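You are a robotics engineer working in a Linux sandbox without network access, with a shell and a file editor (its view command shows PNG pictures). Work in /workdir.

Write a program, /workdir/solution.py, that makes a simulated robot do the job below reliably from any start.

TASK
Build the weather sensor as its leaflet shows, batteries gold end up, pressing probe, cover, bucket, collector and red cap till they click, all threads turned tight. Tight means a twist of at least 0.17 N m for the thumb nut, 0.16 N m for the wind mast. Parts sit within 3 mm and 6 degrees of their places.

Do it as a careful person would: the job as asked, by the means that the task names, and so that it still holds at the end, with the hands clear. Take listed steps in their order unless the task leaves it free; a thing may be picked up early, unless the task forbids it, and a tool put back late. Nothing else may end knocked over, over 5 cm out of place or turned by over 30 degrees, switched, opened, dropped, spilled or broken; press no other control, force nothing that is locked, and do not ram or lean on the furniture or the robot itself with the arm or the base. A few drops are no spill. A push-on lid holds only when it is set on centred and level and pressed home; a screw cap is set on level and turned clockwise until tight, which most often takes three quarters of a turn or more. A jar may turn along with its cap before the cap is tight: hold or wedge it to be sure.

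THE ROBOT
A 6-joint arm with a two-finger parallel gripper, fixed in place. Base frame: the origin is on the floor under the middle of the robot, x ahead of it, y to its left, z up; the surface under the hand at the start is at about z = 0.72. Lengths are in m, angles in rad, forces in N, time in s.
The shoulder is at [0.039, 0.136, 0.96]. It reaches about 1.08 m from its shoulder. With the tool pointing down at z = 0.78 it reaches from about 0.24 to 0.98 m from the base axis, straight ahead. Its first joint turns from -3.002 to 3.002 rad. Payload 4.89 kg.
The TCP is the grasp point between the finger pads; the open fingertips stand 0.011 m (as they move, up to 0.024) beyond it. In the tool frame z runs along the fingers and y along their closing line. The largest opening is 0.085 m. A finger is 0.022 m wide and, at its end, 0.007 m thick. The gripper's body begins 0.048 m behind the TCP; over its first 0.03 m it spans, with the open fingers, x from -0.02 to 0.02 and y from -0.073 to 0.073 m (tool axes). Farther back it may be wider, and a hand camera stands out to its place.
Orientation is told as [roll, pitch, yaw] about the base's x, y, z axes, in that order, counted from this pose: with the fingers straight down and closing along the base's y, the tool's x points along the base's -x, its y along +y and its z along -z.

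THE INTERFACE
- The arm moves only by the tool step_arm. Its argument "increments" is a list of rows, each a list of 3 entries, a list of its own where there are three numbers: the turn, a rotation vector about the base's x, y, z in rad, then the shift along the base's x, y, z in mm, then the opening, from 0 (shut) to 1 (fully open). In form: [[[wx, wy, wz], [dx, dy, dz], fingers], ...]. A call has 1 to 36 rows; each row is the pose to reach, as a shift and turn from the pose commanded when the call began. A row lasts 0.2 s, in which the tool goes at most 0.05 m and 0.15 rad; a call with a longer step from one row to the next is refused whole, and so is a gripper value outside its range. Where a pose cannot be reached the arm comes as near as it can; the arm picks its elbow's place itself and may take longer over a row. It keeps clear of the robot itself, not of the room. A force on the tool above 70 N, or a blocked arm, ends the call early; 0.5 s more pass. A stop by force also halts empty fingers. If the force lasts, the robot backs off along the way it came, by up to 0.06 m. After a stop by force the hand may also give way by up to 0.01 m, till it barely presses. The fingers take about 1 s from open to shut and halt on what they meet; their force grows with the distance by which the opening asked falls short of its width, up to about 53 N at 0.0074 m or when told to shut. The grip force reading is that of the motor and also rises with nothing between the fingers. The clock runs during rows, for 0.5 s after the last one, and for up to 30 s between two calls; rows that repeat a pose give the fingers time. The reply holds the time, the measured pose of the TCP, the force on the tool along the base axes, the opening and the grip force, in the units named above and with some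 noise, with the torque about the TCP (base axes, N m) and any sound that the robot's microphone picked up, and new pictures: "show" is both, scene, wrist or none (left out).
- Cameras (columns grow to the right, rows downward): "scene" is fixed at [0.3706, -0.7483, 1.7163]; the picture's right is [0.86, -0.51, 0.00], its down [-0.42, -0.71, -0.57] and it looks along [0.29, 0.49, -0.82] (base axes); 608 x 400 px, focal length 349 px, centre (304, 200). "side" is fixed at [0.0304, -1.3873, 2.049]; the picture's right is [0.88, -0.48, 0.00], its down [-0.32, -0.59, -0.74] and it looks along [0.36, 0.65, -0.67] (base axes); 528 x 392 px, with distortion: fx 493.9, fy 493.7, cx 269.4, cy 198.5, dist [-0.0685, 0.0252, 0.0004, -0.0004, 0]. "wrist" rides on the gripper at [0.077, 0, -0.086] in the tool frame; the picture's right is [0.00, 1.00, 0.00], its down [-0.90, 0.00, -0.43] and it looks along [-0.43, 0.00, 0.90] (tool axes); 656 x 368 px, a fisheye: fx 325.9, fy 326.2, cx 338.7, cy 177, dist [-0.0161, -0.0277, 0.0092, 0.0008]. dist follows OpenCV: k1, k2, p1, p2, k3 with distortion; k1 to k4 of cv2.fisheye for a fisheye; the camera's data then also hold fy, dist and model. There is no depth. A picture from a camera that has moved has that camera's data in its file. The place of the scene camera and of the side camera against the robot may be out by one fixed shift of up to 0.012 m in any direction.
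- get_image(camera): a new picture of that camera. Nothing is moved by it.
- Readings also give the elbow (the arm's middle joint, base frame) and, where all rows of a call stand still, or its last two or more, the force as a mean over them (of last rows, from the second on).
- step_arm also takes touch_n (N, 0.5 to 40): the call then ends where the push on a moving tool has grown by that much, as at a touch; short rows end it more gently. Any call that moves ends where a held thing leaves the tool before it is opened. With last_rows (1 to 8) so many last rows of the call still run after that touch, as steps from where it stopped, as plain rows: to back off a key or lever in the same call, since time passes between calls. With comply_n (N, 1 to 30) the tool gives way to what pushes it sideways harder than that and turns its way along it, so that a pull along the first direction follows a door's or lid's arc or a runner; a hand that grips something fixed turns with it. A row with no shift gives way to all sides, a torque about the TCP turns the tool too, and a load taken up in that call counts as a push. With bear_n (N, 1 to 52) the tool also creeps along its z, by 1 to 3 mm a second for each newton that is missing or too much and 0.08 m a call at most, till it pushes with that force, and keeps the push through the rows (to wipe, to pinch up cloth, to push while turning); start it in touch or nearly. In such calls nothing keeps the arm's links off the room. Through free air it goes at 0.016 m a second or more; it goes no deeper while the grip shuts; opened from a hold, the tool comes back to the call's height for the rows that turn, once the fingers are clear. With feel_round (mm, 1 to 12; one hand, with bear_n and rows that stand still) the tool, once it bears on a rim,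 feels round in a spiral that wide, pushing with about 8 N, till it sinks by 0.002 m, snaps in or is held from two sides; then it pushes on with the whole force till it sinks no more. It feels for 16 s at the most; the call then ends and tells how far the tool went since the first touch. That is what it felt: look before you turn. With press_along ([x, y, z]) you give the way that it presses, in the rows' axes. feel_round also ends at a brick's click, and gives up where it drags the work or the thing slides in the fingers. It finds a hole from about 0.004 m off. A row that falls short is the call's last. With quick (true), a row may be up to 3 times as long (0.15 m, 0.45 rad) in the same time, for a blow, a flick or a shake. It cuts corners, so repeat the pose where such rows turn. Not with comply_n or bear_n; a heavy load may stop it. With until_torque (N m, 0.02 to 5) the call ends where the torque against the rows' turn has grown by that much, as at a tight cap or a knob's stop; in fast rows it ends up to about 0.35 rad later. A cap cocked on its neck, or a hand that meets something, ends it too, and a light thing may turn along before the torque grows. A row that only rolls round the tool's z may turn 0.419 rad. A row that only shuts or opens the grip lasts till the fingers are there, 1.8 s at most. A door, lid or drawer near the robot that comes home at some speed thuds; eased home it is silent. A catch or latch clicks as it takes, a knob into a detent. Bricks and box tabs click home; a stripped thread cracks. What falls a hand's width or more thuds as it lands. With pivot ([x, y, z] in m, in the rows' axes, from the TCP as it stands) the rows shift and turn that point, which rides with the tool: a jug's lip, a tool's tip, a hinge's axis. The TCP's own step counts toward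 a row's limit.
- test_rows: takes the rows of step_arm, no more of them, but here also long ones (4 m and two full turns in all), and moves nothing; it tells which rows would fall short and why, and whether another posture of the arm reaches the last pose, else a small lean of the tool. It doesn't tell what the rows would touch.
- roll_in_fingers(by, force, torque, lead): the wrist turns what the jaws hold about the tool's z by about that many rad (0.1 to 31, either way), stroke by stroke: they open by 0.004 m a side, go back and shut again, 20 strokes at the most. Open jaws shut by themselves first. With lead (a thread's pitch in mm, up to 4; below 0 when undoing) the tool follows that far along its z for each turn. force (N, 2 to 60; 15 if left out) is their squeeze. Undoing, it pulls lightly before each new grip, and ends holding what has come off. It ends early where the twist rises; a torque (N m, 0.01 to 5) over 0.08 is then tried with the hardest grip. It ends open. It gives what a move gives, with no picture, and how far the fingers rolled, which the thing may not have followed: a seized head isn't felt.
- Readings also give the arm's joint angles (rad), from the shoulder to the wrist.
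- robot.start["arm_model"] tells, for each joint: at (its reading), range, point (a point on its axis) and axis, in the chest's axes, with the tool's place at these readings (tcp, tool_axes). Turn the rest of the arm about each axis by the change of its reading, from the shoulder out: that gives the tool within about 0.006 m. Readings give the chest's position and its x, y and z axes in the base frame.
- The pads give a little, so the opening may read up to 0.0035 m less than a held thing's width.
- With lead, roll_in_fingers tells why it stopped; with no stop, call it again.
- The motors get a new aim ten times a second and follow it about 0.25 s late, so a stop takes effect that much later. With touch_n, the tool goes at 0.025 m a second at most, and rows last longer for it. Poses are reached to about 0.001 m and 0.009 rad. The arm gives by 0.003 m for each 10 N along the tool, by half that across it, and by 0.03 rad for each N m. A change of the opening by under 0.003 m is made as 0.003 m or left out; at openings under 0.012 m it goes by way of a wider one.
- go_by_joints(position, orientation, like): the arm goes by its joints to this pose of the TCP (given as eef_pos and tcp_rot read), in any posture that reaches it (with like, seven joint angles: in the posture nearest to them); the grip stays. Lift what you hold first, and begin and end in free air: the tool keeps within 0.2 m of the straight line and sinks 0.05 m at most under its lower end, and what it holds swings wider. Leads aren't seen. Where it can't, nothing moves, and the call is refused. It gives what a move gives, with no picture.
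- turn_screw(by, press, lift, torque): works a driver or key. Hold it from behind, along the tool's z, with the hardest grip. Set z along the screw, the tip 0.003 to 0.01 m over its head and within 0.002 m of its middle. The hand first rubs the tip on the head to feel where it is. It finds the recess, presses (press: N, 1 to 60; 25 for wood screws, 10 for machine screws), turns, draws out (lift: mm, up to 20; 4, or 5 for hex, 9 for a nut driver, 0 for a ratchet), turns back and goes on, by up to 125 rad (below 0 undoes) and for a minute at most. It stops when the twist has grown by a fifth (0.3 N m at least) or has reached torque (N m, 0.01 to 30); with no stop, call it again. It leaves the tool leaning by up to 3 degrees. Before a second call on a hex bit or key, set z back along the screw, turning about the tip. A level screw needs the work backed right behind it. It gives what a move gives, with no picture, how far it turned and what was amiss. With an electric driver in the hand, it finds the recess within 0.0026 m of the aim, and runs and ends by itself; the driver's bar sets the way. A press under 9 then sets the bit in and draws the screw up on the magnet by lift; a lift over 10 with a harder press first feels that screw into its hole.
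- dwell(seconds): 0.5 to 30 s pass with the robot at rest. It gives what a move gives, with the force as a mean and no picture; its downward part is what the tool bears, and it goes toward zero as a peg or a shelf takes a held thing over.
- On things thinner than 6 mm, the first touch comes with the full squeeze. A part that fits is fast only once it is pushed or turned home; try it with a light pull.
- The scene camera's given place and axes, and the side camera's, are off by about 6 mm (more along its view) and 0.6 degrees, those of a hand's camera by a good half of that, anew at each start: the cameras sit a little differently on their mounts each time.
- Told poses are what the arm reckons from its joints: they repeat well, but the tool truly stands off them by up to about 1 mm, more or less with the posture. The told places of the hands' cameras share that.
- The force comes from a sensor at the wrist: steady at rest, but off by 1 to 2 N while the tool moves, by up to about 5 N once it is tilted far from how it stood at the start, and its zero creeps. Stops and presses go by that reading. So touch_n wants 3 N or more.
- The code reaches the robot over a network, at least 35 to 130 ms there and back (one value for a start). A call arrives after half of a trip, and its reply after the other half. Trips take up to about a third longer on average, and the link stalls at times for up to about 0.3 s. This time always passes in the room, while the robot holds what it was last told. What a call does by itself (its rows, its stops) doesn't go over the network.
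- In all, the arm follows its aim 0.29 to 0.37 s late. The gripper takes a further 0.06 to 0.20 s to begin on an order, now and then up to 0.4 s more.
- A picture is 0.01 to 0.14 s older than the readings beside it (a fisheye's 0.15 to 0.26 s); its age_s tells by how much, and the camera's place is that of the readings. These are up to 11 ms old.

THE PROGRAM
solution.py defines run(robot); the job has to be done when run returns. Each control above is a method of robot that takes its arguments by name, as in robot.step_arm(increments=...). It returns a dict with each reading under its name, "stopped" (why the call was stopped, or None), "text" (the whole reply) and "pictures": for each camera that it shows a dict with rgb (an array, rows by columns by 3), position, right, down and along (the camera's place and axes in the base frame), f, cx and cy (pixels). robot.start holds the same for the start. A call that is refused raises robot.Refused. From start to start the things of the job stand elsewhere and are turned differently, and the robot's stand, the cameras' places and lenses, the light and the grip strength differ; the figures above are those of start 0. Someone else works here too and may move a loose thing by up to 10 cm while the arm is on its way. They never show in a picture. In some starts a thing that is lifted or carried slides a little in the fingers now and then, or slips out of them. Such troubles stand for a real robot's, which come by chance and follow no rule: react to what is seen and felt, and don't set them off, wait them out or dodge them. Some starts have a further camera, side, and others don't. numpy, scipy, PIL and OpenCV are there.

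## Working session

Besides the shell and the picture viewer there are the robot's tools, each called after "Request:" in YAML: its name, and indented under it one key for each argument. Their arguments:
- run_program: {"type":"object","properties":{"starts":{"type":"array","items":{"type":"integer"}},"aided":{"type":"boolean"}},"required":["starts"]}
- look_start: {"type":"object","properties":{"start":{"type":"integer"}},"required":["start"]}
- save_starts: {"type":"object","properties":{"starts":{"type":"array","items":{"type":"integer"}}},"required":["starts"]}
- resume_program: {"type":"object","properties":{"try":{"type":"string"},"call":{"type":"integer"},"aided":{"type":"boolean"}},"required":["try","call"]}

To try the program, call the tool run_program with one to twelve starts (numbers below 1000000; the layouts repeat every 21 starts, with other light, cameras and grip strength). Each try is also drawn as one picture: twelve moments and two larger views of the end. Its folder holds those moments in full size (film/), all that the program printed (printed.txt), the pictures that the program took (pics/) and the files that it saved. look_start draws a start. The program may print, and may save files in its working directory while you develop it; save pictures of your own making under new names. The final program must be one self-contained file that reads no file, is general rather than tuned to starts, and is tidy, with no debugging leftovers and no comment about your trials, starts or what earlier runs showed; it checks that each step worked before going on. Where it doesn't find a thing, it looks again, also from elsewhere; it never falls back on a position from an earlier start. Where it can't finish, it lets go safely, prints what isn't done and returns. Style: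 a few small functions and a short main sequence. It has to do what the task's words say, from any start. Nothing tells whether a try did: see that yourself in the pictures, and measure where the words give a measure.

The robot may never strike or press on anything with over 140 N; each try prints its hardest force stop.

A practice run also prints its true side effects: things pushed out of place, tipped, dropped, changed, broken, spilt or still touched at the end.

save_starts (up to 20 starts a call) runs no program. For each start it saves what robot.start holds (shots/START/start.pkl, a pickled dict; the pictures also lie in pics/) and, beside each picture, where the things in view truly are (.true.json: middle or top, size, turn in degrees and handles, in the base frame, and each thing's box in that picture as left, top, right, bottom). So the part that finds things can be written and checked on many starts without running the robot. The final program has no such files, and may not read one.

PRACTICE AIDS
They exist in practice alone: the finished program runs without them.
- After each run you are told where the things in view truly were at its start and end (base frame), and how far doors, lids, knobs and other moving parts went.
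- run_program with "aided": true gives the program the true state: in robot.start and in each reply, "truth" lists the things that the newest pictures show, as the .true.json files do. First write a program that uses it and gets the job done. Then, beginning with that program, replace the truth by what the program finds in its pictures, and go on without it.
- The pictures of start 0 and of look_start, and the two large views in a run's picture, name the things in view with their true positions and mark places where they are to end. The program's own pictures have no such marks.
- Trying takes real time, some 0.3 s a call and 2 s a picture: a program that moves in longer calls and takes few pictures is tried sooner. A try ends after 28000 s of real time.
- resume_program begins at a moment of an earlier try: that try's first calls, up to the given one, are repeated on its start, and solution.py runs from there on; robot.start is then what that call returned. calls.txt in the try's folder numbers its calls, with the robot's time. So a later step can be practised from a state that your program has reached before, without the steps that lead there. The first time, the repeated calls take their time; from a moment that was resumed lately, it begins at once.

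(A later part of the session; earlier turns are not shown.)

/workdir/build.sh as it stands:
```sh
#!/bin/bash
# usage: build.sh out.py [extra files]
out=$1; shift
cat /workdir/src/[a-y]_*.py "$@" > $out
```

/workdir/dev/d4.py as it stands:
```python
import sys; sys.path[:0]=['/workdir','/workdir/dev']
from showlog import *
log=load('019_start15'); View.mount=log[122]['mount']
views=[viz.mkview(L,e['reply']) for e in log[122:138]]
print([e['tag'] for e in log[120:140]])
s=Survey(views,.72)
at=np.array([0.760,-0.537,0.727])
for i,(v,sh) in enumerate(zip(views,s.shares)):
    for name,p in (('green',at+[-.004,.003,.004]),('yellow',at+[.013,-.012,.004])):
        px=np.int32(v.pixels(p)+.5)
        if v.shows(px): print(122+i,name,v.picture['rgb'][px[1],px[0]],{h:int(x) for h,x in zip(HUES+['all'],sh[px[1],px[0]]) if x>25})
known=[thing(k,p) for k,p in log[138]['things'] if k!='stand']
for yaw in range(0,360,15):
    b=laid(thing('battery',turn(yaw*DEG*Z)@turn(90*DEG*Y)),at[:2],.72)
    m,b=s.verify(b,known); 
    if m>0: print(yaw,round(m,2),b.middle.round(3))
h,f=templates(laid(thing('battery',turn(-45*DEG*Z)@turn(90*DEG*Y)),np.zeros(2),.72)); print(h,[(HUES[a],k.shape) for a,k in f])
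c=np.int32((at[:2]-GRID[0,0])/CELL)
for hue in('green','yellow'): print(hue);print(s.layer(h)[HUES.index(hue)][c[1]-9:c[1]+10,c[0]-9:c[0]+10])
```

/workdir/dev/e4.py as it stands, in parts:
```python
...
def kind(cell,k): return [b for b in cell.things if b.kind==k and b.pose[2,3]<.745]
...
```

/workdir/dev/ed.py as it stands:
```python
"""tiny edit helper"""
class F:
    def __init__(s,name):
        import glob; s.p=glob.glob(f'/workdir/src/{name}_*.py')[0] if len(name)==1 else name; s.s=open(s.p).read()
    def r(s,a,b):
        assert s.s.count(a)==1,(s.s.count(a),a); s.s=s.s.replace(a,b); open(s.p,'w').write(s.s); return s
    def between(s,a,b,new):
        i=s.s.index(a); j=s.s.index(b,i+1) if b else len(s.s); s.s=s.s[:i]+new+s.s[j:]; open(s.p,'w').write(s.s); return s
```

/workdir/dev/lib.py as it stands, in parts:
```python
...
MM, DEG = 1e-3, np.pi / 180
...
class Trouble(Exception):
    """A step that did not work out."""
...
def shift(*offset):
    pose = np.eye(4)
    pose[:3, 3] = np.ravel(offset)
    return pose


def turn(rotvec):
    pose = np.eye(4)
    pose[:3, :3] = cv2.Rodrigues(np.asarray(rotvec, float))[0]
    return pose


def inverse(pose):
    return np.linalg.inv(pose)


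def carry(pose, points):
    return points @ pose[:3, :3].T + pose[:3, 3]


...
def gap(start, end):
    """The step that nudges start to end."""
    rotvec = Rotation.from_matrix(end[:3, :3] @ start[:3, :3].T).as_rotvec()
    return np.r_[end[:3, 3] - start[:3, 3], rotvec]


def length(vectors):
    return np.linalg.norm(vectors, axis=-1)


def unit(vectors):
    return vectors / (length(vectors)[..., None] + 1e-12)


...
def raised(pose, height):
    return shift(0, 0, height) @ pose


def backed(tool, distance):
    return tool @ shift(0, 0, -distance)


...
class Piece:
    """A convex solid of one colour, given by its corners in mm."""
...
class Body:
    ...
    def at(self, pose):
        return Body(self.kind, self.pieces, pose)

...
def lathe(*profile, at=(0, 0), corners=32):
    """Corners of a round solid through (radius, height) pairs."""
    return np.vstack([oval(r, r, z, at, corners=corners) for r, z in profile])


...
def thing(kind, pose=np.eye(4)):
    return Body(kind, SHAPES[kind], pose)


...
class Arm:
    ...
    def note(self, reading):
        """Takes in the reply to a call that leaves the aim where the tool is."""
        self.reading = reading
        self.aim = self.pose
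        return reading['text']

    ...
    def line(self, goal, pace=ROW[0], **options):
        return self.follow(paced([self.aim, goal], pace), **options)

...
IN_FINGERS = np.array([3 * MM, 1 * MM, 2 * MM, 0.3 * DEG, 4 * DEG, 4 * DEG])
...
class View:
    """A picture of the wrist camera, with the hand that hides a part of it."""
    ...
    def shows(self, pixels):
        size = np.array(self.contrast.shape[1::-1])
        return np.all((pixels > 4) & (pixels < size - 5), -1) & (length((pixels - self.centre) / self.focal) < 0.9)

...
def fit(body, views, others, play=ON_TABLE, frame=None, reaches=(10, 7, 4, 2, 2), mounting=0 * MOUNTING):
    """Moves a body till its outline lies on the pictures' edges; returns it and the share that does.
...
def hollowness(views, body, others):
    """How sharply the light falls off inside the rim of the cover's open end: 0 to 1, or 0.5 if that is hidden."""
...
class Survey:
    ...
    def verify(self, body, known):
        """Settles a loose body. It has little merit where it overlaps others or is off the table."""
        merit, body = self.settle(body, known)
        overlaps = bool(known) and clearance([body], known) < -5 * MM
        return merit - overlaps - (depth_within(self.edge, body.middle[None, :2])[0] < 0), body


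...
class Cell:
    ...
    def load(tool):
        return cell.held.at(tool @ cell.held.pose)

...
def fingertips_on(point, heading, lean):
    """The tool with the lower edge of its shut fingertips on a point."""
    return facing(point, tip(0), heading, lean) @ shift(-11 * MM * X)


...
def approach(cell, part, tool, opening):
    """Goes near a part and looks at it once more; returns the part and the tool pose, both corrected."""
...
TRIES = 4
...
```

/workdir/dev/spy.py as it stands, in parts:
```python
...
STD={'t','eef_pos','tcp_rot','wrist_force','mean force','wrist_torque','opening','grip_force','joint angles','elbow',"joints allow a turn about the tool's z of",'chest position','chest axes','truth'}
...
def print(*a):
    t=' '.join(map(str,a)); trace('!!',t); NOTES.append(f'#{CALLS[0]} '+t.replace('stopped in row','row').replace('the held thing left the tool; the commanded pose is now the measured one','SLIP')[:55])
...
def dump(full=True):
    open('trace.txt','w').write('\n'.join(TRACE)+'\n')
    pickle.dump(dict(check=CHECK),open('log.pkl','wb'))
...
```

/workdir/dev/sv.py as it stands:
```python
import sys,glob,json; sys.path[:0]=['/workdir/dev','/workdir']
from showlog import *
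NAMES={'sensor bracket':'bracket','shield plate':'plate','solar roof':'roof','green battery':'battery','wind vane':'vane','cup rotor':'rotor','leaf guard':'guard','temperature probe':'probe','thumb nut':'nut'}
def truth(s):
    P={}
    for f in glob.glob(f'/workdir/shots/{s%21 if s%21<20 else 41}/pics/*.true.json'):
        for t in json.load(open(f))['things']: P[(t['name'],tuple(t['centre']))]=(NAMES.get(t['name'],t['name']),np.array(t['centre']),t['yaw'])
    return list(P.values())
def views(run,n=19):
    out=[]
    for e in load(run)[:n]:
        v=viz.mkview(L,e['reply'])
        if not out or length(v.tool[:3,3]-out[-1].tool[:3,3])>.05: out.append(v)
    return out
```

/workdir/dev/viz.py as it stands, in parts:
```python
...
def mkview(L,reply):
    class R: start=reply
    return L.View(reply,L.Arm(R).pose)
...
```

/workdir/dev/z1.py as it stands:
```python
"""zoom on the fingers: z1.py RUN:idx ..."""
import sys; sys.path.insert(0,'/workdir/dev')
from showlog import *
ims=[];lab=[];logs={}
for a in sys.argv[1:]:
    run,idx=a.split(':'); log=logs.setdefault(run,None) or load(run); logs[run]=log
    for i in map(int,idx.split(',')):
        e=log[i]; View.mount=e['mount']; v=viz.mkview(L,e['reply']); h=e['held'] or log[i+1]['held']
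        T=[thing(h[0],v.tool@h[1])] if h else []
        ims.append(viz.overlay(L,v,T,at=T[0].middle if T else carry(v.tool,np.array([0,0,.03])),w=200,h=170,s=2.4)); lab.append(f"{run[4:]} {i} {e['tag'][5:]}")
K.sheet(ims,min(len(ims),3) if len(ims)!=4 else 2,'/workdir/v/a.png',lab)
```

```bash
cd /workdir; PYTHONPATH=dev python - <<'E'
from ed import *
F('c').between("         [Piece('arm', lathe((60, -55)","\n\n\ndef frames",
"""         [Piece('arm', lathe((45, -70), (70, -40), (70, 432), (45, 462), at=(0, 10), corners=12)),
          Piece('arm', carry(shift(0, 0, 392) @ turn(-90 * DEG * X), lathe((52, 0), (52, 134), corners=12)))],
         [Piece('arm', carry(shift(0, 134, 0) @ turn(90 * DEG * Y), lathe((52, -60), (52, 100), corners=12)))]]""")
F('c').r("""            if self.reading['stopped'] or 'out of reach' in self.reading['text']:
                self.note(self.reading)
                return self.reading['stopped'] or 'out of reach'
""","""            stop = self.reading['stopped'] or next((words for words in HINDRANCES if words in self.reading['text']), None)
            if stop:
                self.note(self.reading)
                return stop
""").r("ROW = np.array","HINDRANCES = ('out of reach', 'leant on something')\nROW = np.array")
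F('b').r("Piece('yellow', lathe((7.1, 36.4)","Piece('gold', lathe((7.1, 36.4)")
F('b').r("lathe((42, -295), (42, -110), (38, -78), corners=16)","lathe((50, -300), (50, -200), (42, -110), (38, -78), corners=16)")
F('d').r("bronze=(96, 78, 50))","bronze=(96, 78, 50), gold=(185, 155, 80))")
F('e').r("ALIKE = dict(hole='black', bronze='mixed')","ALIKE = dict(hole='black', bronze='mixed', gold='mixed')")
F('g').r("""    merit, seen = max((survey.verify(lead, others) for lead in leads),
                      key=lambda match: match[0] + (part.kind == 'cover') * hollowness(views, match[1], others))
""","""    merit, seen = max((survey.verify(lead, others) for lead in leads),
                      key=lambda match: match[0] + hollowness(views, match[1], others))
""")
F('e').r("""    \"\"\"How sharply the light falls off inside the rim of the cover's open end: 0 to 1, or 0.5 if that is hidden.\"\"\"
    falls = []
    for view in views:
""","""    \"\"\"How sharply the light falls off inside the rim of a cover's open end: 0 to 1, or 0.5 if none shows.\"\"\"
    falls = []
    for view in views if body.kind == 'cover' else ():
""")
F('h').r("""    slid, slid_share = fit(part, [view], cell.things, IN_FINGERS, view.tool)
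""","""    slid, slid_share = max((fit(part.at(raised(part.pose, -sag * MM)), [view], cell.things, IN_FINGERS, view.tool)
                            for sag in (0, 4, 8, 12)[:1 if kept_share > 0.45 else 4]), key=lambda match: match[1])
""")
E
./build.sh dev/lib.py; cat > dev/m1.py <<'E'
"""all in-hand measurements of runs, from several leads"""
import sys; sys.path[:0]=['/workdir','/workdir/dev']
from showlog import *
for run in sys.argv[1:]:
    out=[]
    for i,e in enumerate(load(run)):
        if not e['held'] or not any(w in e['tag'] for w in('insert','set_down')): continue
        View.mount=e['mount']; v=viz.mkview(L,e['reply']); T=[thing(*t) for t in e['things']]; part=thing(e['held'][0],v.tool@e['held'][1])
        k=fit(part,[v],T,.1*IN_FINGERS,v.tool,reaches=(2,2))[1]
        R=[fit(part.at(raised(part.pose,-s*MM)),[v],T,IN_FINGERS,v.tool) for s in(0,4,8,12)]
        b=max(range(4),key=lambda j:R[j][1])
        if b and R[b][1]>max(k+.12,.35) and length(R[b][0].middle-R[0][0].middle)>1.5e-3 or k<.4:
            out.append(f"{i}{part.kind[:4]} k{k:.2f} "+' '.join(f"{q:.2f}({d[0]:.0f},{d[2]:.0f})" for r,q in R for d in [(r.middle-part.middle)@v.tool[:3,:3]*1e3]))
    print(run); print('\n'.join(out),flush=True)
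E
(python dev/m1.py 019_start12 019_start1 019_start3 019_start7 019_start10 > v/m1a.txt &  python dev/m1.py 019_start13 019_start14 019_start15 019_start16 019_start17 > v/m1b.txt; wait); cat v/m1a.txt v/m1b.txt
```

```text
019_start12
33prob k0.24 0.46(0,0) 0.40(-1,2) 0.18(-5,7) 0.10(-3,12)
98plat k0.13 0.18(-0,0) 0.11(3,1) 0.06(8,4) 0.07(9,7)
105plat k0.27 0.84(-3,1) 0.83(-3,1) 0.15(-0,9) 0.19(-2,12)
121plat k0.07 0.81(-3,-0) 0.26(-2,3) 0.17(-1,9) 0.16(-1,12)
159batt k0.27 0.57(1,1) 0.58(-1,4) 0.64(-2,6) 0.41(-1,10)
166batt k0.30 0.40(1,-1) 0.31(-2,3) 0.25(-4,7) 0.26(-3,12)
181cove k0.21 0.32(-0,2) 0.66(-0,7) 0.66(-0,7) 0.65(-0,7)
182cove k0.19 0.31(-0,1) 0.70(-0,7) 0.70(-0,7) 0.71(-0,7)
183cove k0.24 0.35(-0,2) 0.65(-0,7) 0.70(-0,7) 0.70(-0,7)
184cove k0.29 0.33(0,1) 0.70(-0,7) 0.68(-0,7) 0.70(-0,7)
185cove k0.23 0.81(1,7) 0.80(1,7) 0.78(1,7) 0.78(1,7)
204cove k0.17 0.34(-0,2) 0.48(-0,10) 0.74(-0,10) 0.77(-0,10)
205cove k0.18 0.33(-1,2) 0.78(-0,10) 0.74(-0,10) 0.77(-0,11)
206cove k0.16 0.33(-0,2) 0.36(-0,8) 0.73(-0,10) 0.74(-0,10)
207cove k0.16 0.32(-0,2) 0.75(-0,10) 0.67(-0,10) 0.75(-0,10)
208cove k0.14 0.74(0,10) 0.77(0,10) 0.78(0,10) 0.81(0,10)
287mast k0.38 0.39(0,1) 0.41(0,2) 0.35(2,5) 0.39(9,8)
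306cap k0.29 0.63(1,-2) 0.27(-3,3) 0.34(-4,7) 0.13(-2,12)
019_start1
40prob k0.24 0.41(-2,2) 0.41(-1,1) 0.16(6,5) 0.10(9,8)
87plat k0.15 0.85(2,2) 0.84(2,2) 0.82(2,2) 0.25(-3,14)
132batt k0.26 0.39(1,-1) 0.38(-2,3) 0.24(-2,8) 0.22(-3,12)
144cove k0.02 0.29(-1,3) 0.29(-1,3) 0.13(5,6) 0.13(8,9)
171buck k0.59 0.31(-1,1) 0.73(-1,2) 0.74(-2,3) 0.64(-3,4)
178buck k0.27 0.77(-0,2) 0.80(-0,3) 0.60(-1,6) 0.52(-2,9)
227mast k0.36 0.86(-0,1) 0.86(-0,1) 0.86(-0,1) 0.43(-8,8)
019_start3
40prob k0.10 0.40(0,0) 0.36(-2,3) 0.26(-4,6) 0.27(-6,8)
47prob k0.47 0.63(-0,0) 0.64(-2,2) 0.45(-3,6) 0.26(-4,11)
136batt k0.38 0.54(-0,-0) 0.51(-2,3) 0.38(-2,9) 0.31(-3,12)
144batt k0.38 0.52(0,-0) 0.53(-1,1) 0.23(-2,8) 0.32(-4,12)
019_start7
33prob k0.05 0.42(-2,2) 0.44(-2,2) 0.10(6,5) 0.08(9,8)
40prob k0.12 0.46(1,1) 0.55(-1,3) 0.43(-2,7) 0.38(-5,10)
102nut k0.00 0.69(-0,-1) 0.61(-2,1) 0.04(-0,7) 0.00(3,12)
121batt k0.32 0.36(0,-0) 0.34(-2,2) 0.31(-3,7) 0.24(-3,12)
133buck k0.00 0.83(-1,3) 0.82(-1,3) 0.81(-1,4) 0.80(-1,4)
148guar k0.39 0.79(-0,3) 0.77(-0,4) 0.45(5,3) 0.59(2,15)
154mast k0.00 0.50(0,0) 0.50(-3,3) 0.50(-6,5) 0.50(-9,8)
019_start10
33prob k0.22 0.48(-2,3) 0.55(-2,2) 0.19(4,5) 0.22(9,8)
140batt k0.36 0.47(0,-1) 0.38(-2,3) 0.35(-4,6) 0.18(-3,12)
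190mast k0.33 0.40(-1,1) 0.39(2,3) 0.39(5,6) 0.42(8,8)
019_start13
33prob k0.26 0.45(0,0) 0.45(-2,3) 0.21(-5,7) 0.11(-0,12)
40prob k0.33 0.46(1,0) 0.41(-1,2) 0.34(-4,5) 0.22(-6,9)
019_start14
32prob k0.11 0.54(-1,1) 0.34(3,3) 0.33(2,5) 0.18(7,8)
83batt k0.35 0.38(0,0) 0.43(-2,4) 0.47(-4,6) 0.17(-3,12)
019_start15
33prob k0.38 0.68(0,-1) 0.57(-2,3) 0.56(-3,5) 0.15(-0,12)
40prob k0.12 0.15(-1,-0) 0.08(3,2) 0.10(6,5) 0.12(11,7)
76roof k0.19 0.57(4,1) 0.78(5,1) 0.78(5,1) 0.50(1,6)
019_start16
33prob k0.17 0.28(-0,1) 0.41(-2,3) 0.14(4,5) 0.08(9,8)
91nut k0.54 0.74(-0,0) 0.78(-2,2) 0.06(3,7) 0.09(5,11)
106batt k0.40 0.46(0,-1) 0.35(-2,3) 0.38(-4,6) 0.22(-3,12)
110batt k0.33 0.41(0,-1) 0.30(-2,3) 0.31(-3,7) 0.19(-3,12)
145vane k0.33 0.58(1,-2) 0.53(-0,0) 0.36(4,5) 0.23(3,10)
019_start17
33prob k0.18 0.38(-0,1) 0.35(-1,2) 0.26(-5,7) 0.11(-5,11)
40prob k0.09 0.64(2,-1) 0.51(1,2) 0.22(-7,4) 0.20(-11,7)
105batt k0.38 0.49(0,-0) 0.33(-2,3) 0.23(-2,8) 0.27(-3,12)
147mast k0.37 0.78(-0,2) 0.78(-0,2) 0.76(-0,2) 0.36(-8,7)
166cap k0.33 0.66(1,-2) 0.29(-3,3) 0.36(-4,7) 0.24(-6,11)
```

```bash
cd /workdir; for p in 159 166; do grep "measure_held.*pic $p" runs/019_start12/trace.txt; done; grep "measure_held.*pic 132" runs/019_start1/trace.txt; grep -B12 -A12 "measure_held.*pic 98" runs/019_start12/trace.txt | cut -c1-150; python dev/z1.py 019_start12:97,98,105,159 019_start1:144 019_start15:40
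```

```text
  fit measure_held battery q=0.27 moved [-0.1, 0.0, 0.0, -0.0, -0.0, 0.0] pic 159
  fit measure_held battery q=0.62 moved [1.1, -0.2, 0.6, 0.3, -0.1, -0.1] pic 159
  fit measure_held battery q=0.30 moved [-0.1, -0.0, -0.0, 0.0, -0.0, -0.0] pic 166
  fit measure_held battery q=0.39 moved [1.3, 0.3, -1.1, -0.0, 1.0, 0.0] pic 166
  fit measure_held battery q=0.34 moved [0.1, -0.0, 0.0, 0.0, 0.0, -0.0] pic 132
  fit measure_held battery q=0.41 moved [1.1, -0.1, -0.6, 0.0, 0.6, -0.0] pic 132
  verify plate 0.93 [840. -40. 732.] [-0.  0.  1.] pic 95
  fit <genexpr> plate q=0.77 moved [0.0, 0.0, 0.0, 0.0, 0.0, -0.0] pic 95
  fit <genexpr> plate q=0.83 moved [-0.0, -0.2, -0.4, -0.2, 0.1, 0.0] pic 95
 pick plate r=0.781 up=-1 lean=52 open=76 hold=56.2
  fit approach plate q=0.92 moved [0.0, -0.1, 0.0, 0.0, 0.0, 0.1] pic 96
  #261 seize<pick  t=593 (849.6,-12.9,37.5) F=[-0.2, 0.2, -0.3] Tz=-0.01 w=76.4 g=0
  #262 seize<pick {'touch_n': 6} t=595 (843.2,-31.2,22.4) F=[-0.6, -0.2, -0.6] Tz=0.03 w=76.0 g=0
  #263 seize<pick  t=597 (843.2,-31.0,22.6) F=[-0.4, 0.0, -0.7] Tz=0.01 w=56.2 g=45
  fit seize plate q=0.87 moved [0.3, 0.1, 0.3, -0.1, 0.0, 0.1] pic 97
  #265 pick<relocate  t=599 (848.2,-14.9,36.6) F=[-0.3, -0.1, -1.3] Tz=-0.01 w=56.2 g=46
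  set_down plate (837.2,-32.9,46.1) [111.2, -71.0, -0.0]
  low_route (21, [48, 53, 58, 63, 61, 65, 68, 70, 71, 71, 71])
  fit measure_held plate q=0.13 moved [-0.1, 0.0, -0.0, -0.0, -0.1, 0.0] pic 98
  fit measure_held plate q=0.18 moved [0.0, -0.4, 0.6, 0.0, -1.2, 1.1] pic 98
  #268 set_down<relocate  t=606 (833.7,-22.9,61.4) F=[-0.4, 0.3, -0.5] Tz=0.01 w=56.2 g=45
  #269 set_down<relocate {'touch_n': 3} t=608 (833.4,-23.1,53.1) F=[0.0, 0.7, 0.6] Tz=-0.02 w=56.2 g=45 stopped in row 7: TOUCH
  #270 release<set_down  t=610 (833.4,-23.1,53.1) F=[-0.5, 1.0, 0.3] Tz=0.0 w=76.8 g=0
  #271 release<set_down  t=611 (814.4,27.7,88.9) F=[-0.5, 0.8, -1.6] Tz=-0.02 w=76.8 g=0
  matches plate [('', 1.62, 828, -5, 1)]
  verify plate -0.31 [838. -39. 769.] [ 0.35 -0.88  0.33] pic 102
  verify plate 1.62 [828.  -5. 729.] [0. 0. 1.] pic 102
  verify plate -0.3 [836. -35. 769.] [-0.27  0.91  0.33] pic 102
  verify plate 1.08 [828.  -5. 724.] [ 0.  0. -1.] pic 102
  fit <genexpr> plate q=0.87 moved [-0.0, 0.0, 0.0, 0.0, 0.0, 0.0] pic 102
  fit <genexpr> plate q=0.87 moved [-0.0, 0.0, 0.0, -0.2, 0.0, 0.0] pic 102
 pick plate r=0.768 up=1 lean=0 open=76 hold=56.2
```

View /workdir/v/a.png

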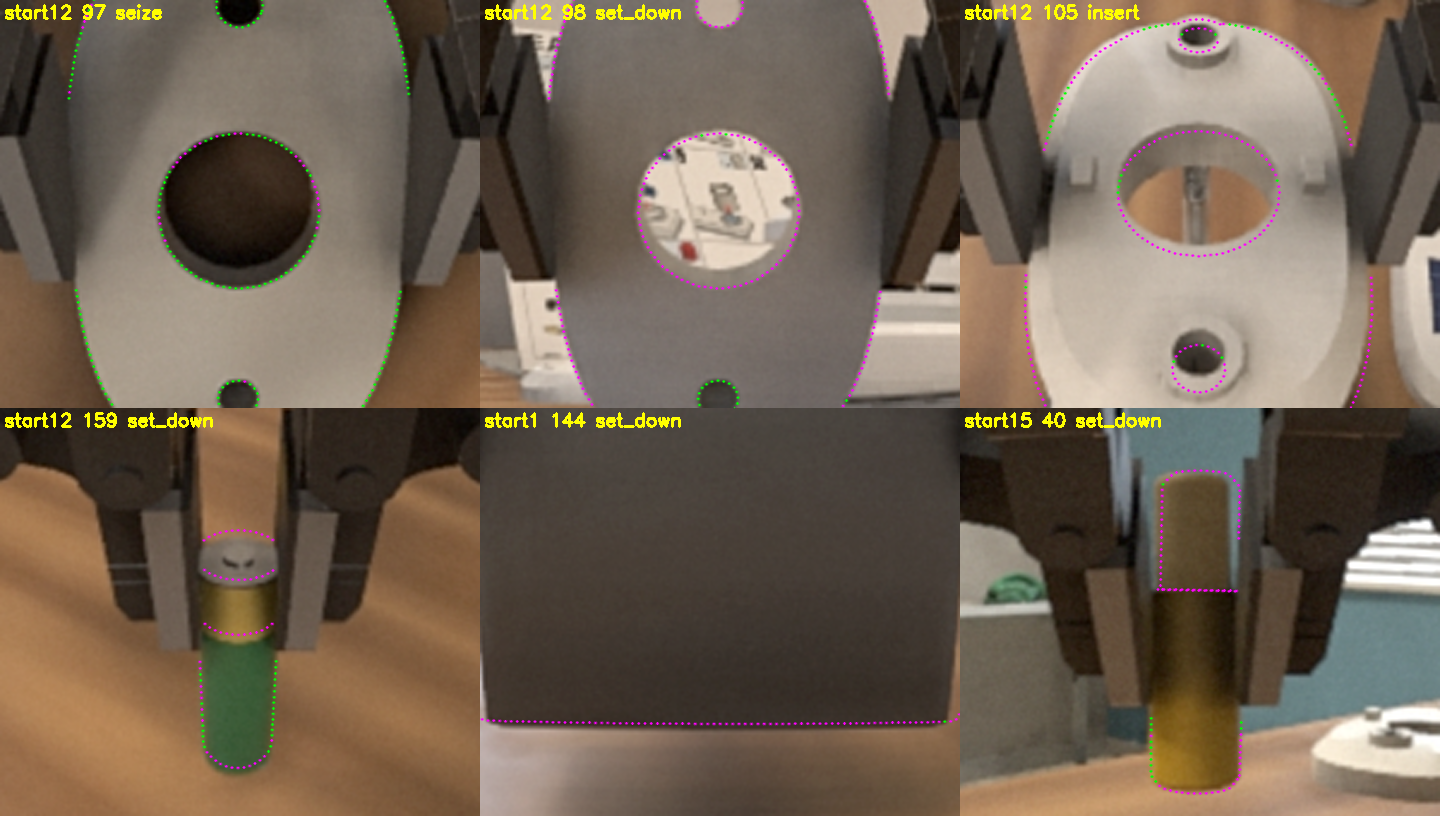

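```bash
cd /workdir; PYTHONPATH=dev python - <<'E'
from ed import *
F('h').between("    kept, kept_share =","    cell.held = part.at(inverse(view.tool) @ part.pose)\n    return part",
"""    kept, kept_share = fit(part, [view], cell.things, 0.1 * IN_FINGERS, view.tool, reaches=(2, 2))
    options = [(max(kept_share, 0.23), kept)]
    for sag, doubt in ((0, 0.12), (4, 0.32), (8, 0.32), (12, 0.32)):
        slid, share = fit(part.at(raised(part.pose, -sag * MM)), [view], cell.things, IN_FINGERS, view.tool)
        options.append((share - doubt, slid))
    _, part = max(options, key=lambda match: match[0])
""")
E
./build.sh dev/lib.py; python - <<'E'
import pickle
for s in (13,14,15,16,17):
    c=list(pickle.load(open(f'runs/019_start{s}/log.pkl','rb'))['check'].values())[0]
    pickle.dump(dict(things=c['built']+c['loose'],edge=c['rest']['edge']),open(f'v/world{s}.pkl','wb'))
E
(python dev/p1.py 0 1 2 3 4 5 6 7 8 9 > v/p1a.txt & python dev/p1.py 10 11 12 13 14 15 16 17 19 > v/p1b.txt; wait); cat v/p1a.txt v/p1b.txt
```

```text
0 10s [ 0.9 29. ] probe@0.61:[90/0][0/40] rotor@0.94:[0/15] cap@0.79:[0/15]
1 10s [ 0.9 34. ] probe@0.67:[90/0][0/40] plate@0.98:[0/15] roof@0.92:[0/15] nut@0.94:[0/15] cover@0.55:[90/0][0/40] bucke@0.85:D40[90/0][0/40] mast@0.85:[92/15][0/40]
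2 10s [ 0.9 35. ] roof@0.62:[0/15] bucke@0.51:[90/15][0/40] cap@0.76:[0/15]^
3 8s [ 0.9 35. ] probe:MISSING plate@1.04:D40[0/30] plate@0.97:D40[0/15] nut@0.92:[0/15] batte@1.19:FAIL cover@1.06:FAIL mast@0.99:[92/30][0/40]
4 8s [ 0.9 35. ] probe@0.54:[90/0][0/40]
5 9s [ 0.9 35. ] plate@0.70:D40 cover@0.82:[90/0][0/40] bucke@0.74:[90/0][0/40]
6 6s [ 0.9 35. ] probe:MISSING plate@1.00:FAIL battery:MISSING cover@1.09:FAIL bucke@0.57:[90/30][0/40] vane:MISSING
7 7s [ 0.9 39. ] nut@0.96:[0/15]
8 9s [ 0.9 39. ] cover@0.98:FAIL cap:MISSING
9 8s [ 0.9 39. ] probe@0.81:[90/0][0/40] plate@1.09:FAIL battery:MISSING battery:MISSING bucket:MISSING mast@0.78:[92/0][0/40] vane:MISSING cap@0.75:[0/30]
10 11s [ 0.4 36. ] plate@0.99:D40[0/15] plate@0.98:CmastD70 cap@0.81:[0/15]
11 8s [ 0.4 36. ] probe@0.65:[90/0][0/40] bucke@0.49:[90/0][0/40] mast@0.99:[92/15][0/40]
12 15s [ 0.5 37. ] probe@0.92:[90/0][0/40] plate@1.06:CmastD160 roof@0.95:[0/15] nut@1.02:FAIL batte@0.92:[0/15] bucke@0.52:[90/0][0/40]
13 10s [ 0.5 43. ] probe@0.63:[90/0][0/40] mast@0.77:[92/0][0/40] rotor@0.93:[0/15] cap@0.55:[0/15]
14 11s [ 0.6 43. ] cap@0.69:[0/15]
15 8s [ 0.6 43. ] probe@0.74:[90/0][0/40] plate@0.95:D40 nut@0.99:[0/15] bucke@0.55:[90/0][0/40] guard@0.95:[0/15] mast@1.04:FAIL
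16 9s [ 1.2 43. ] plate@0.96:FAIL nut@0.99:[0/30]
17 8s [ 1.2 43. ] probe@0.87:[90/0][0/40] plate@0.92:[0/15] roof@1.00:[0/30] bucke@0.87:[90/15][0/40]
19 10s [ 1.2 43. ] 
```

```bash
cd /workdir; PYTHONPATH=dev python - <<'E'
from ed import *
F('c').r("lathe((45, -70), (70, -40), (70, 432), (45, 462), at=(0, 10), corners=12)),","lathe((45, -70), (66, -40), (66, 400), (58, 430), (35, 455), (5, 464), at=(0, 8), corners=20)),")
F('f').r("""    tools = [fingertips_on(top, heading, lean) for lean in (30, 42, 50, 58) for heading in (0, 12, -12, 25, -25, 90, -90)]
""","""    tools = [fingertips_on(top, heading, lean) for lean in (30, 20, 36, 42, 50, 58, 10)
             for heading in sorted(range(-90, 91, 10), key=abs)]
""")
E
./build.sh dev/lib.py; cat > dev/w1.py <<'E'
import pickle,sys
for r in sys.argv[1:]:
    c=list(pickle.load(open(f'runs/{r}/log.pkl','rb'))['check'].values())[0]
    pickle.dump(dict(things=c['built']+c['loose'],edge=c['rest']['edge']),open(f'v/world{int(r.split("start")[1])%21}.pkl','wb'))
E
python dev/w1.py 019_start{1,3,7,10,12}
(python dev/p1.py 1 3 10 12 > v/p1a.txt & python dev/p1.py 15 16 17 6 8 9 > v/p1b.txt; wait); cat v/p1a.txt v/p1b.txt
```

```text
1 11s [ 0.7 34. ] probe@0.67:[90/0][0/40] plate@0.98:[0/15] roof@0.92:[0/15] nut@0.94:[0/15] cover@0.55:[90/0][0/40] bucke@0.85:D40[90/15][0/40] mast@0.85:[92/15][0/40]
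3 9s [ 0.7 35. ] probe@0.47:D40[0/40] plate@1.04:D40[0/30] plate@0.97:D40[0/15] nut@0.92:[0/15] mast@0.99:[92/30][0/40]
10 11s [ 0.7 36. ] plate@0.99:D40[0/15] plate@0.98:CmastD70 cap@0.81:[0/15]
12 14s [ 0.7 37. ] probe@0.92:[90/0][0/40] plate@1.06:CmastD160 roof@0.95:[0/15] nut@1.02:D40[0/15] batte@0.92:[0/15] bucke@0.52:[90/0][0/40]
15 9s [ 0.5 34. ] probe@0.74:[90/0][0/40] plate@0.95:D40 nut@0.99:[0/15] guard@0.95:[0/15] mast@1.04:D160[0/40]
16 9s [ 1.1 34. ] plate@0.96:D110 nut@0.99:[0/30]
17 8s [ 1.1 41. ] probe@0.87:[90/0][0/40] plate@0.92:[0/15] roof@1.00:[0/30] bucke@0.87:[90/15][0/40]
6 7s [ 1.1 41. ] probe:MISSING plate@1.00:FAIL battery:MISSING cover@1.09:FAIL bucke@0.57:[90/30][0/40] vane:MISSING
8 9s [ 1.1 41. ] cover@0.98:FAIL cap:MISSING
9 8s [ 1.1 41. ] probe@0.81:[90/0][0/40] plate@1.09:FAIL battery:MISSING battery:MISSING bucket:MISSING mast@0.78:[92/0][0/40] vane:MISSING cap@0.75:[0/30]
```

```bash
cd /workdir; PYTHONPATH=dev python - <<'E'
from ed import *
F('f').r("        self.loose, self.built = [], []\n","        self.loose, self.built, self.barred = [], [], []\n")
F('f').r("""    if joints is None:
        return -1.0
""","""    if joints is None or any((length(gap(tool, pose).reshape(2, 3)) < (0.012, 0.2)).all() for pose in cell.barred):
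        return -1.0
""")
F('h').r("""def seize(cell, part, grasp):
    arm = cell.arm
    part, tool = approach(cell, part, grasp.tool, grasp.opening)
    arm.line(backed(tool, 0.025))
    arm.line(tool, 5 * MM, touch_n=6)
    if length(gap(arm.pose, tool)[:3]) > 4 * MM:
        raise Trouble(f'the fingers cannot get at the {part.kind}')
""","""def close_in(cell, part, tool, near, far):
    \"\"\"Feels for a part from near to far. If that does not end at the tool pose, the pose counts as barred.\"\"\"
    arm = cell.arm
    arm.line(near, 0.02)
    stop = arm.line(far, 4 * MM, touch_n=5)
    if stop in HINDRANCES or length(gap(arm.pose, tool)[:3]) > 4 * MM + length(gap(tool, far)[:3]) / 3:
        cell.barred.append(tool)
        raise Trouble(f'the fingers cannot get at the {part.kind}')


def seize(cell, part, grasp):
    arm = cell.arm
    part, tool = approach(cell, part, grasp.tool, grasp.opening)
    close_in(cell, part, tool, backed(tool, 0.025), tool)
""").r("""    arm.line(raised(tool, 8 * MM), 0.02)
    arm.line(raised(tool, -0.012), 3 * MM, touch_n=4)
""","""    close_in(cell, part, tool, raised(tool, 8 * MM), raised(tool, -0.012))
""")
F('i').r("""    for attempt in range(TRIES):
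""","""    cell.barred = []
    for attempt in range(TRIES):
""").r("TRIES = 4\n\n\n","").r("STEPS = [\n","TRIES = 6\nSTEPS = [\n")
E
grep -h -A8 '^ drag' runs/019_start{1,3,10,12,16}/trace.txt | grep -e '^ drag' -e 'drag<fetch {' | sed 's/hardest.*//' | cut -c1-170
```

```text
 drag bucket (604.8,-655.7,48.3) [39.6, 30.0, 180.0] [-7. 39.]
  #499 drag<fetch {'touch_n': 4} t=1334 (605.6,-655.6,48.3) F=[-1.5, -2.0, 1.3] Tz=-0.04 w=0.0 g=33 stopped in row 6: TOUCH
  #500 drag<fetch {'bear_n': 9, 'press_along': [0, 0, -1]} t=1337 (599.2,-618.1,48.0) F=[-1.9, -5.9, 9.3] Tz=-0.13 w=0.0 g=33
 drag plate (752.2,764.2,36.9) [-144.3, 42.0, -180.0] [-27. -30.]
  #229 drag<fetch {'touch_n': 4} t=518 (753.5,764.0,25.6) F=[-0.8, 4.6, 1.4] Tz=-0.36 w=0.0 g=36
  #230 drag<fetch {'bear_n': 9, 'press_along': [0, 0, -1]} t=521 (727.9,736.5,25.2) F=[3.3, 9.0, 9.4] Tz=-0.35 w=0.0 g=36
 drag plate (624.7,786.5,37.9) [-125.7, 30.0, 180.0] [-23. -32.]
  #280 drag<fetch {'touch_n': 4} t=618 (624.9,786.9,31.7) F=[-1.3, 2.5, 0.1] Tz=-0.14 w=0.0 g=36 stopped in row 7: TOUCH
  #281 drag<fetch {'bear_n': 9, 'press_along': [0, 0, -1]} t=621 (603.2,756.5,26.4) F=[2.9, 7.8, 10.0] Tz=-0.18 w=0.0 g=34
 drag plate (671.0,762.8,38.1) [-128.7, 30.0, -180.0] [-44. -55.]
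  #308 drag<fetch {'touch_n': 4} t=704 (670.4,762.9,31.2) F=[-0.9, 0.3, 2.4] Tz=-0.1 w=0.0 g=42 stopped in row 7: TOUCH
  #309 drag<fetch {'bear_n': 9, 'press_along': [0, 0, -1]} t=708 (627.8,709.6,26.2) F=[2.9, 4.2, 8.6] Tz=-0.1 w=0.0 g=42
 drag plate (1110.2,-48.6,37.2) [165.3, 42.0, 180.0] [-160.    8.]
  #323 drag<fetch {'touch_n': 4} t=725 (1109.6,-48.7,25.7) F=[-0.3, 1.1, 1.1] Tz=-0.08 w=0.0 g=38
  #324 drag<fetch {'bear_n': 9, 'press_along': [0, 0, -1]} t=733 (952.0,-40.7,25.5) F=[5.4, 0.3, 9.4] Tz=-0.07 w=0.0 g=38
 drag plate (981.9,-244.3,37.5) [165.2, 30.0, 180.0] [-39.  10.]
  #211 drag<fetch {'touch_n': 4} t=446 (984.7,-241.8,55.9) F=[0.4, -0.1, -1.2] Tz=0.03 w=0.0 g=39 the forearm leant on something, up to 75 N 
  #212 drag<fetch {'bear_n': 9, 'press_along': [0, 0, -1]} t=449 (947.1,-232.2,37.1) F=[4.5, -0.5, 10.7] Tz=0.04 w=0.0 g=38 the forearm leant on something, up to 57 N 
```

```bash
cd /workdir; PYTHONPATH=dev python - <<'E'
from ed import *
F('h').r("length(gap(arm.pose, tool)[:3]) > 4 * MM + length(gap(tool, far)[:3]) / 3:","gap(arm.pose, tool)[:3] @ unit(gap(near, far)[:3]) > 4 * MM:").r("If that does not end at the tool pose, the pose counts as barred.","If the tool falls short of its pose, that pose counts as barred.")
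F('dev/spy.py').r("if x and x.split(':')[0] not in STD]","if x and x.split(':')[0] not in STD and 'so far' not in x]").r("f.f_code.co_name not in('follow',","f.f_code.co_name not in('close_in','follow',")
E
./build.sh dev/lib.py; ./build.sh solution.py dev/spy.py; python -c "import solution"; python dev/d4.py | grep -v '^ \[\|^\[\|^   ' | tail -12
```

```text
0 0.03 [ 0.761 -0.537  0.727]
120 0.34 [ 0.754 -0.53   0.727]
135 0.23 [ 0.754 -0.533  0.727]
150 0.15 [ 0.753 -0.533  0.727]
285 0.95 [ 0.765 -0.545  0.727]
300 0.97 [ 0.765 -0.545  0.727]
315 0.94 [ 0.765 -0.545  0.727]
330 0.89 [ 0.765 -0.545  0.727]
345 0.46 [ 0.762 -0.54   0.727]
0.7271 [('green', (29, 29))]
green
yellow
```

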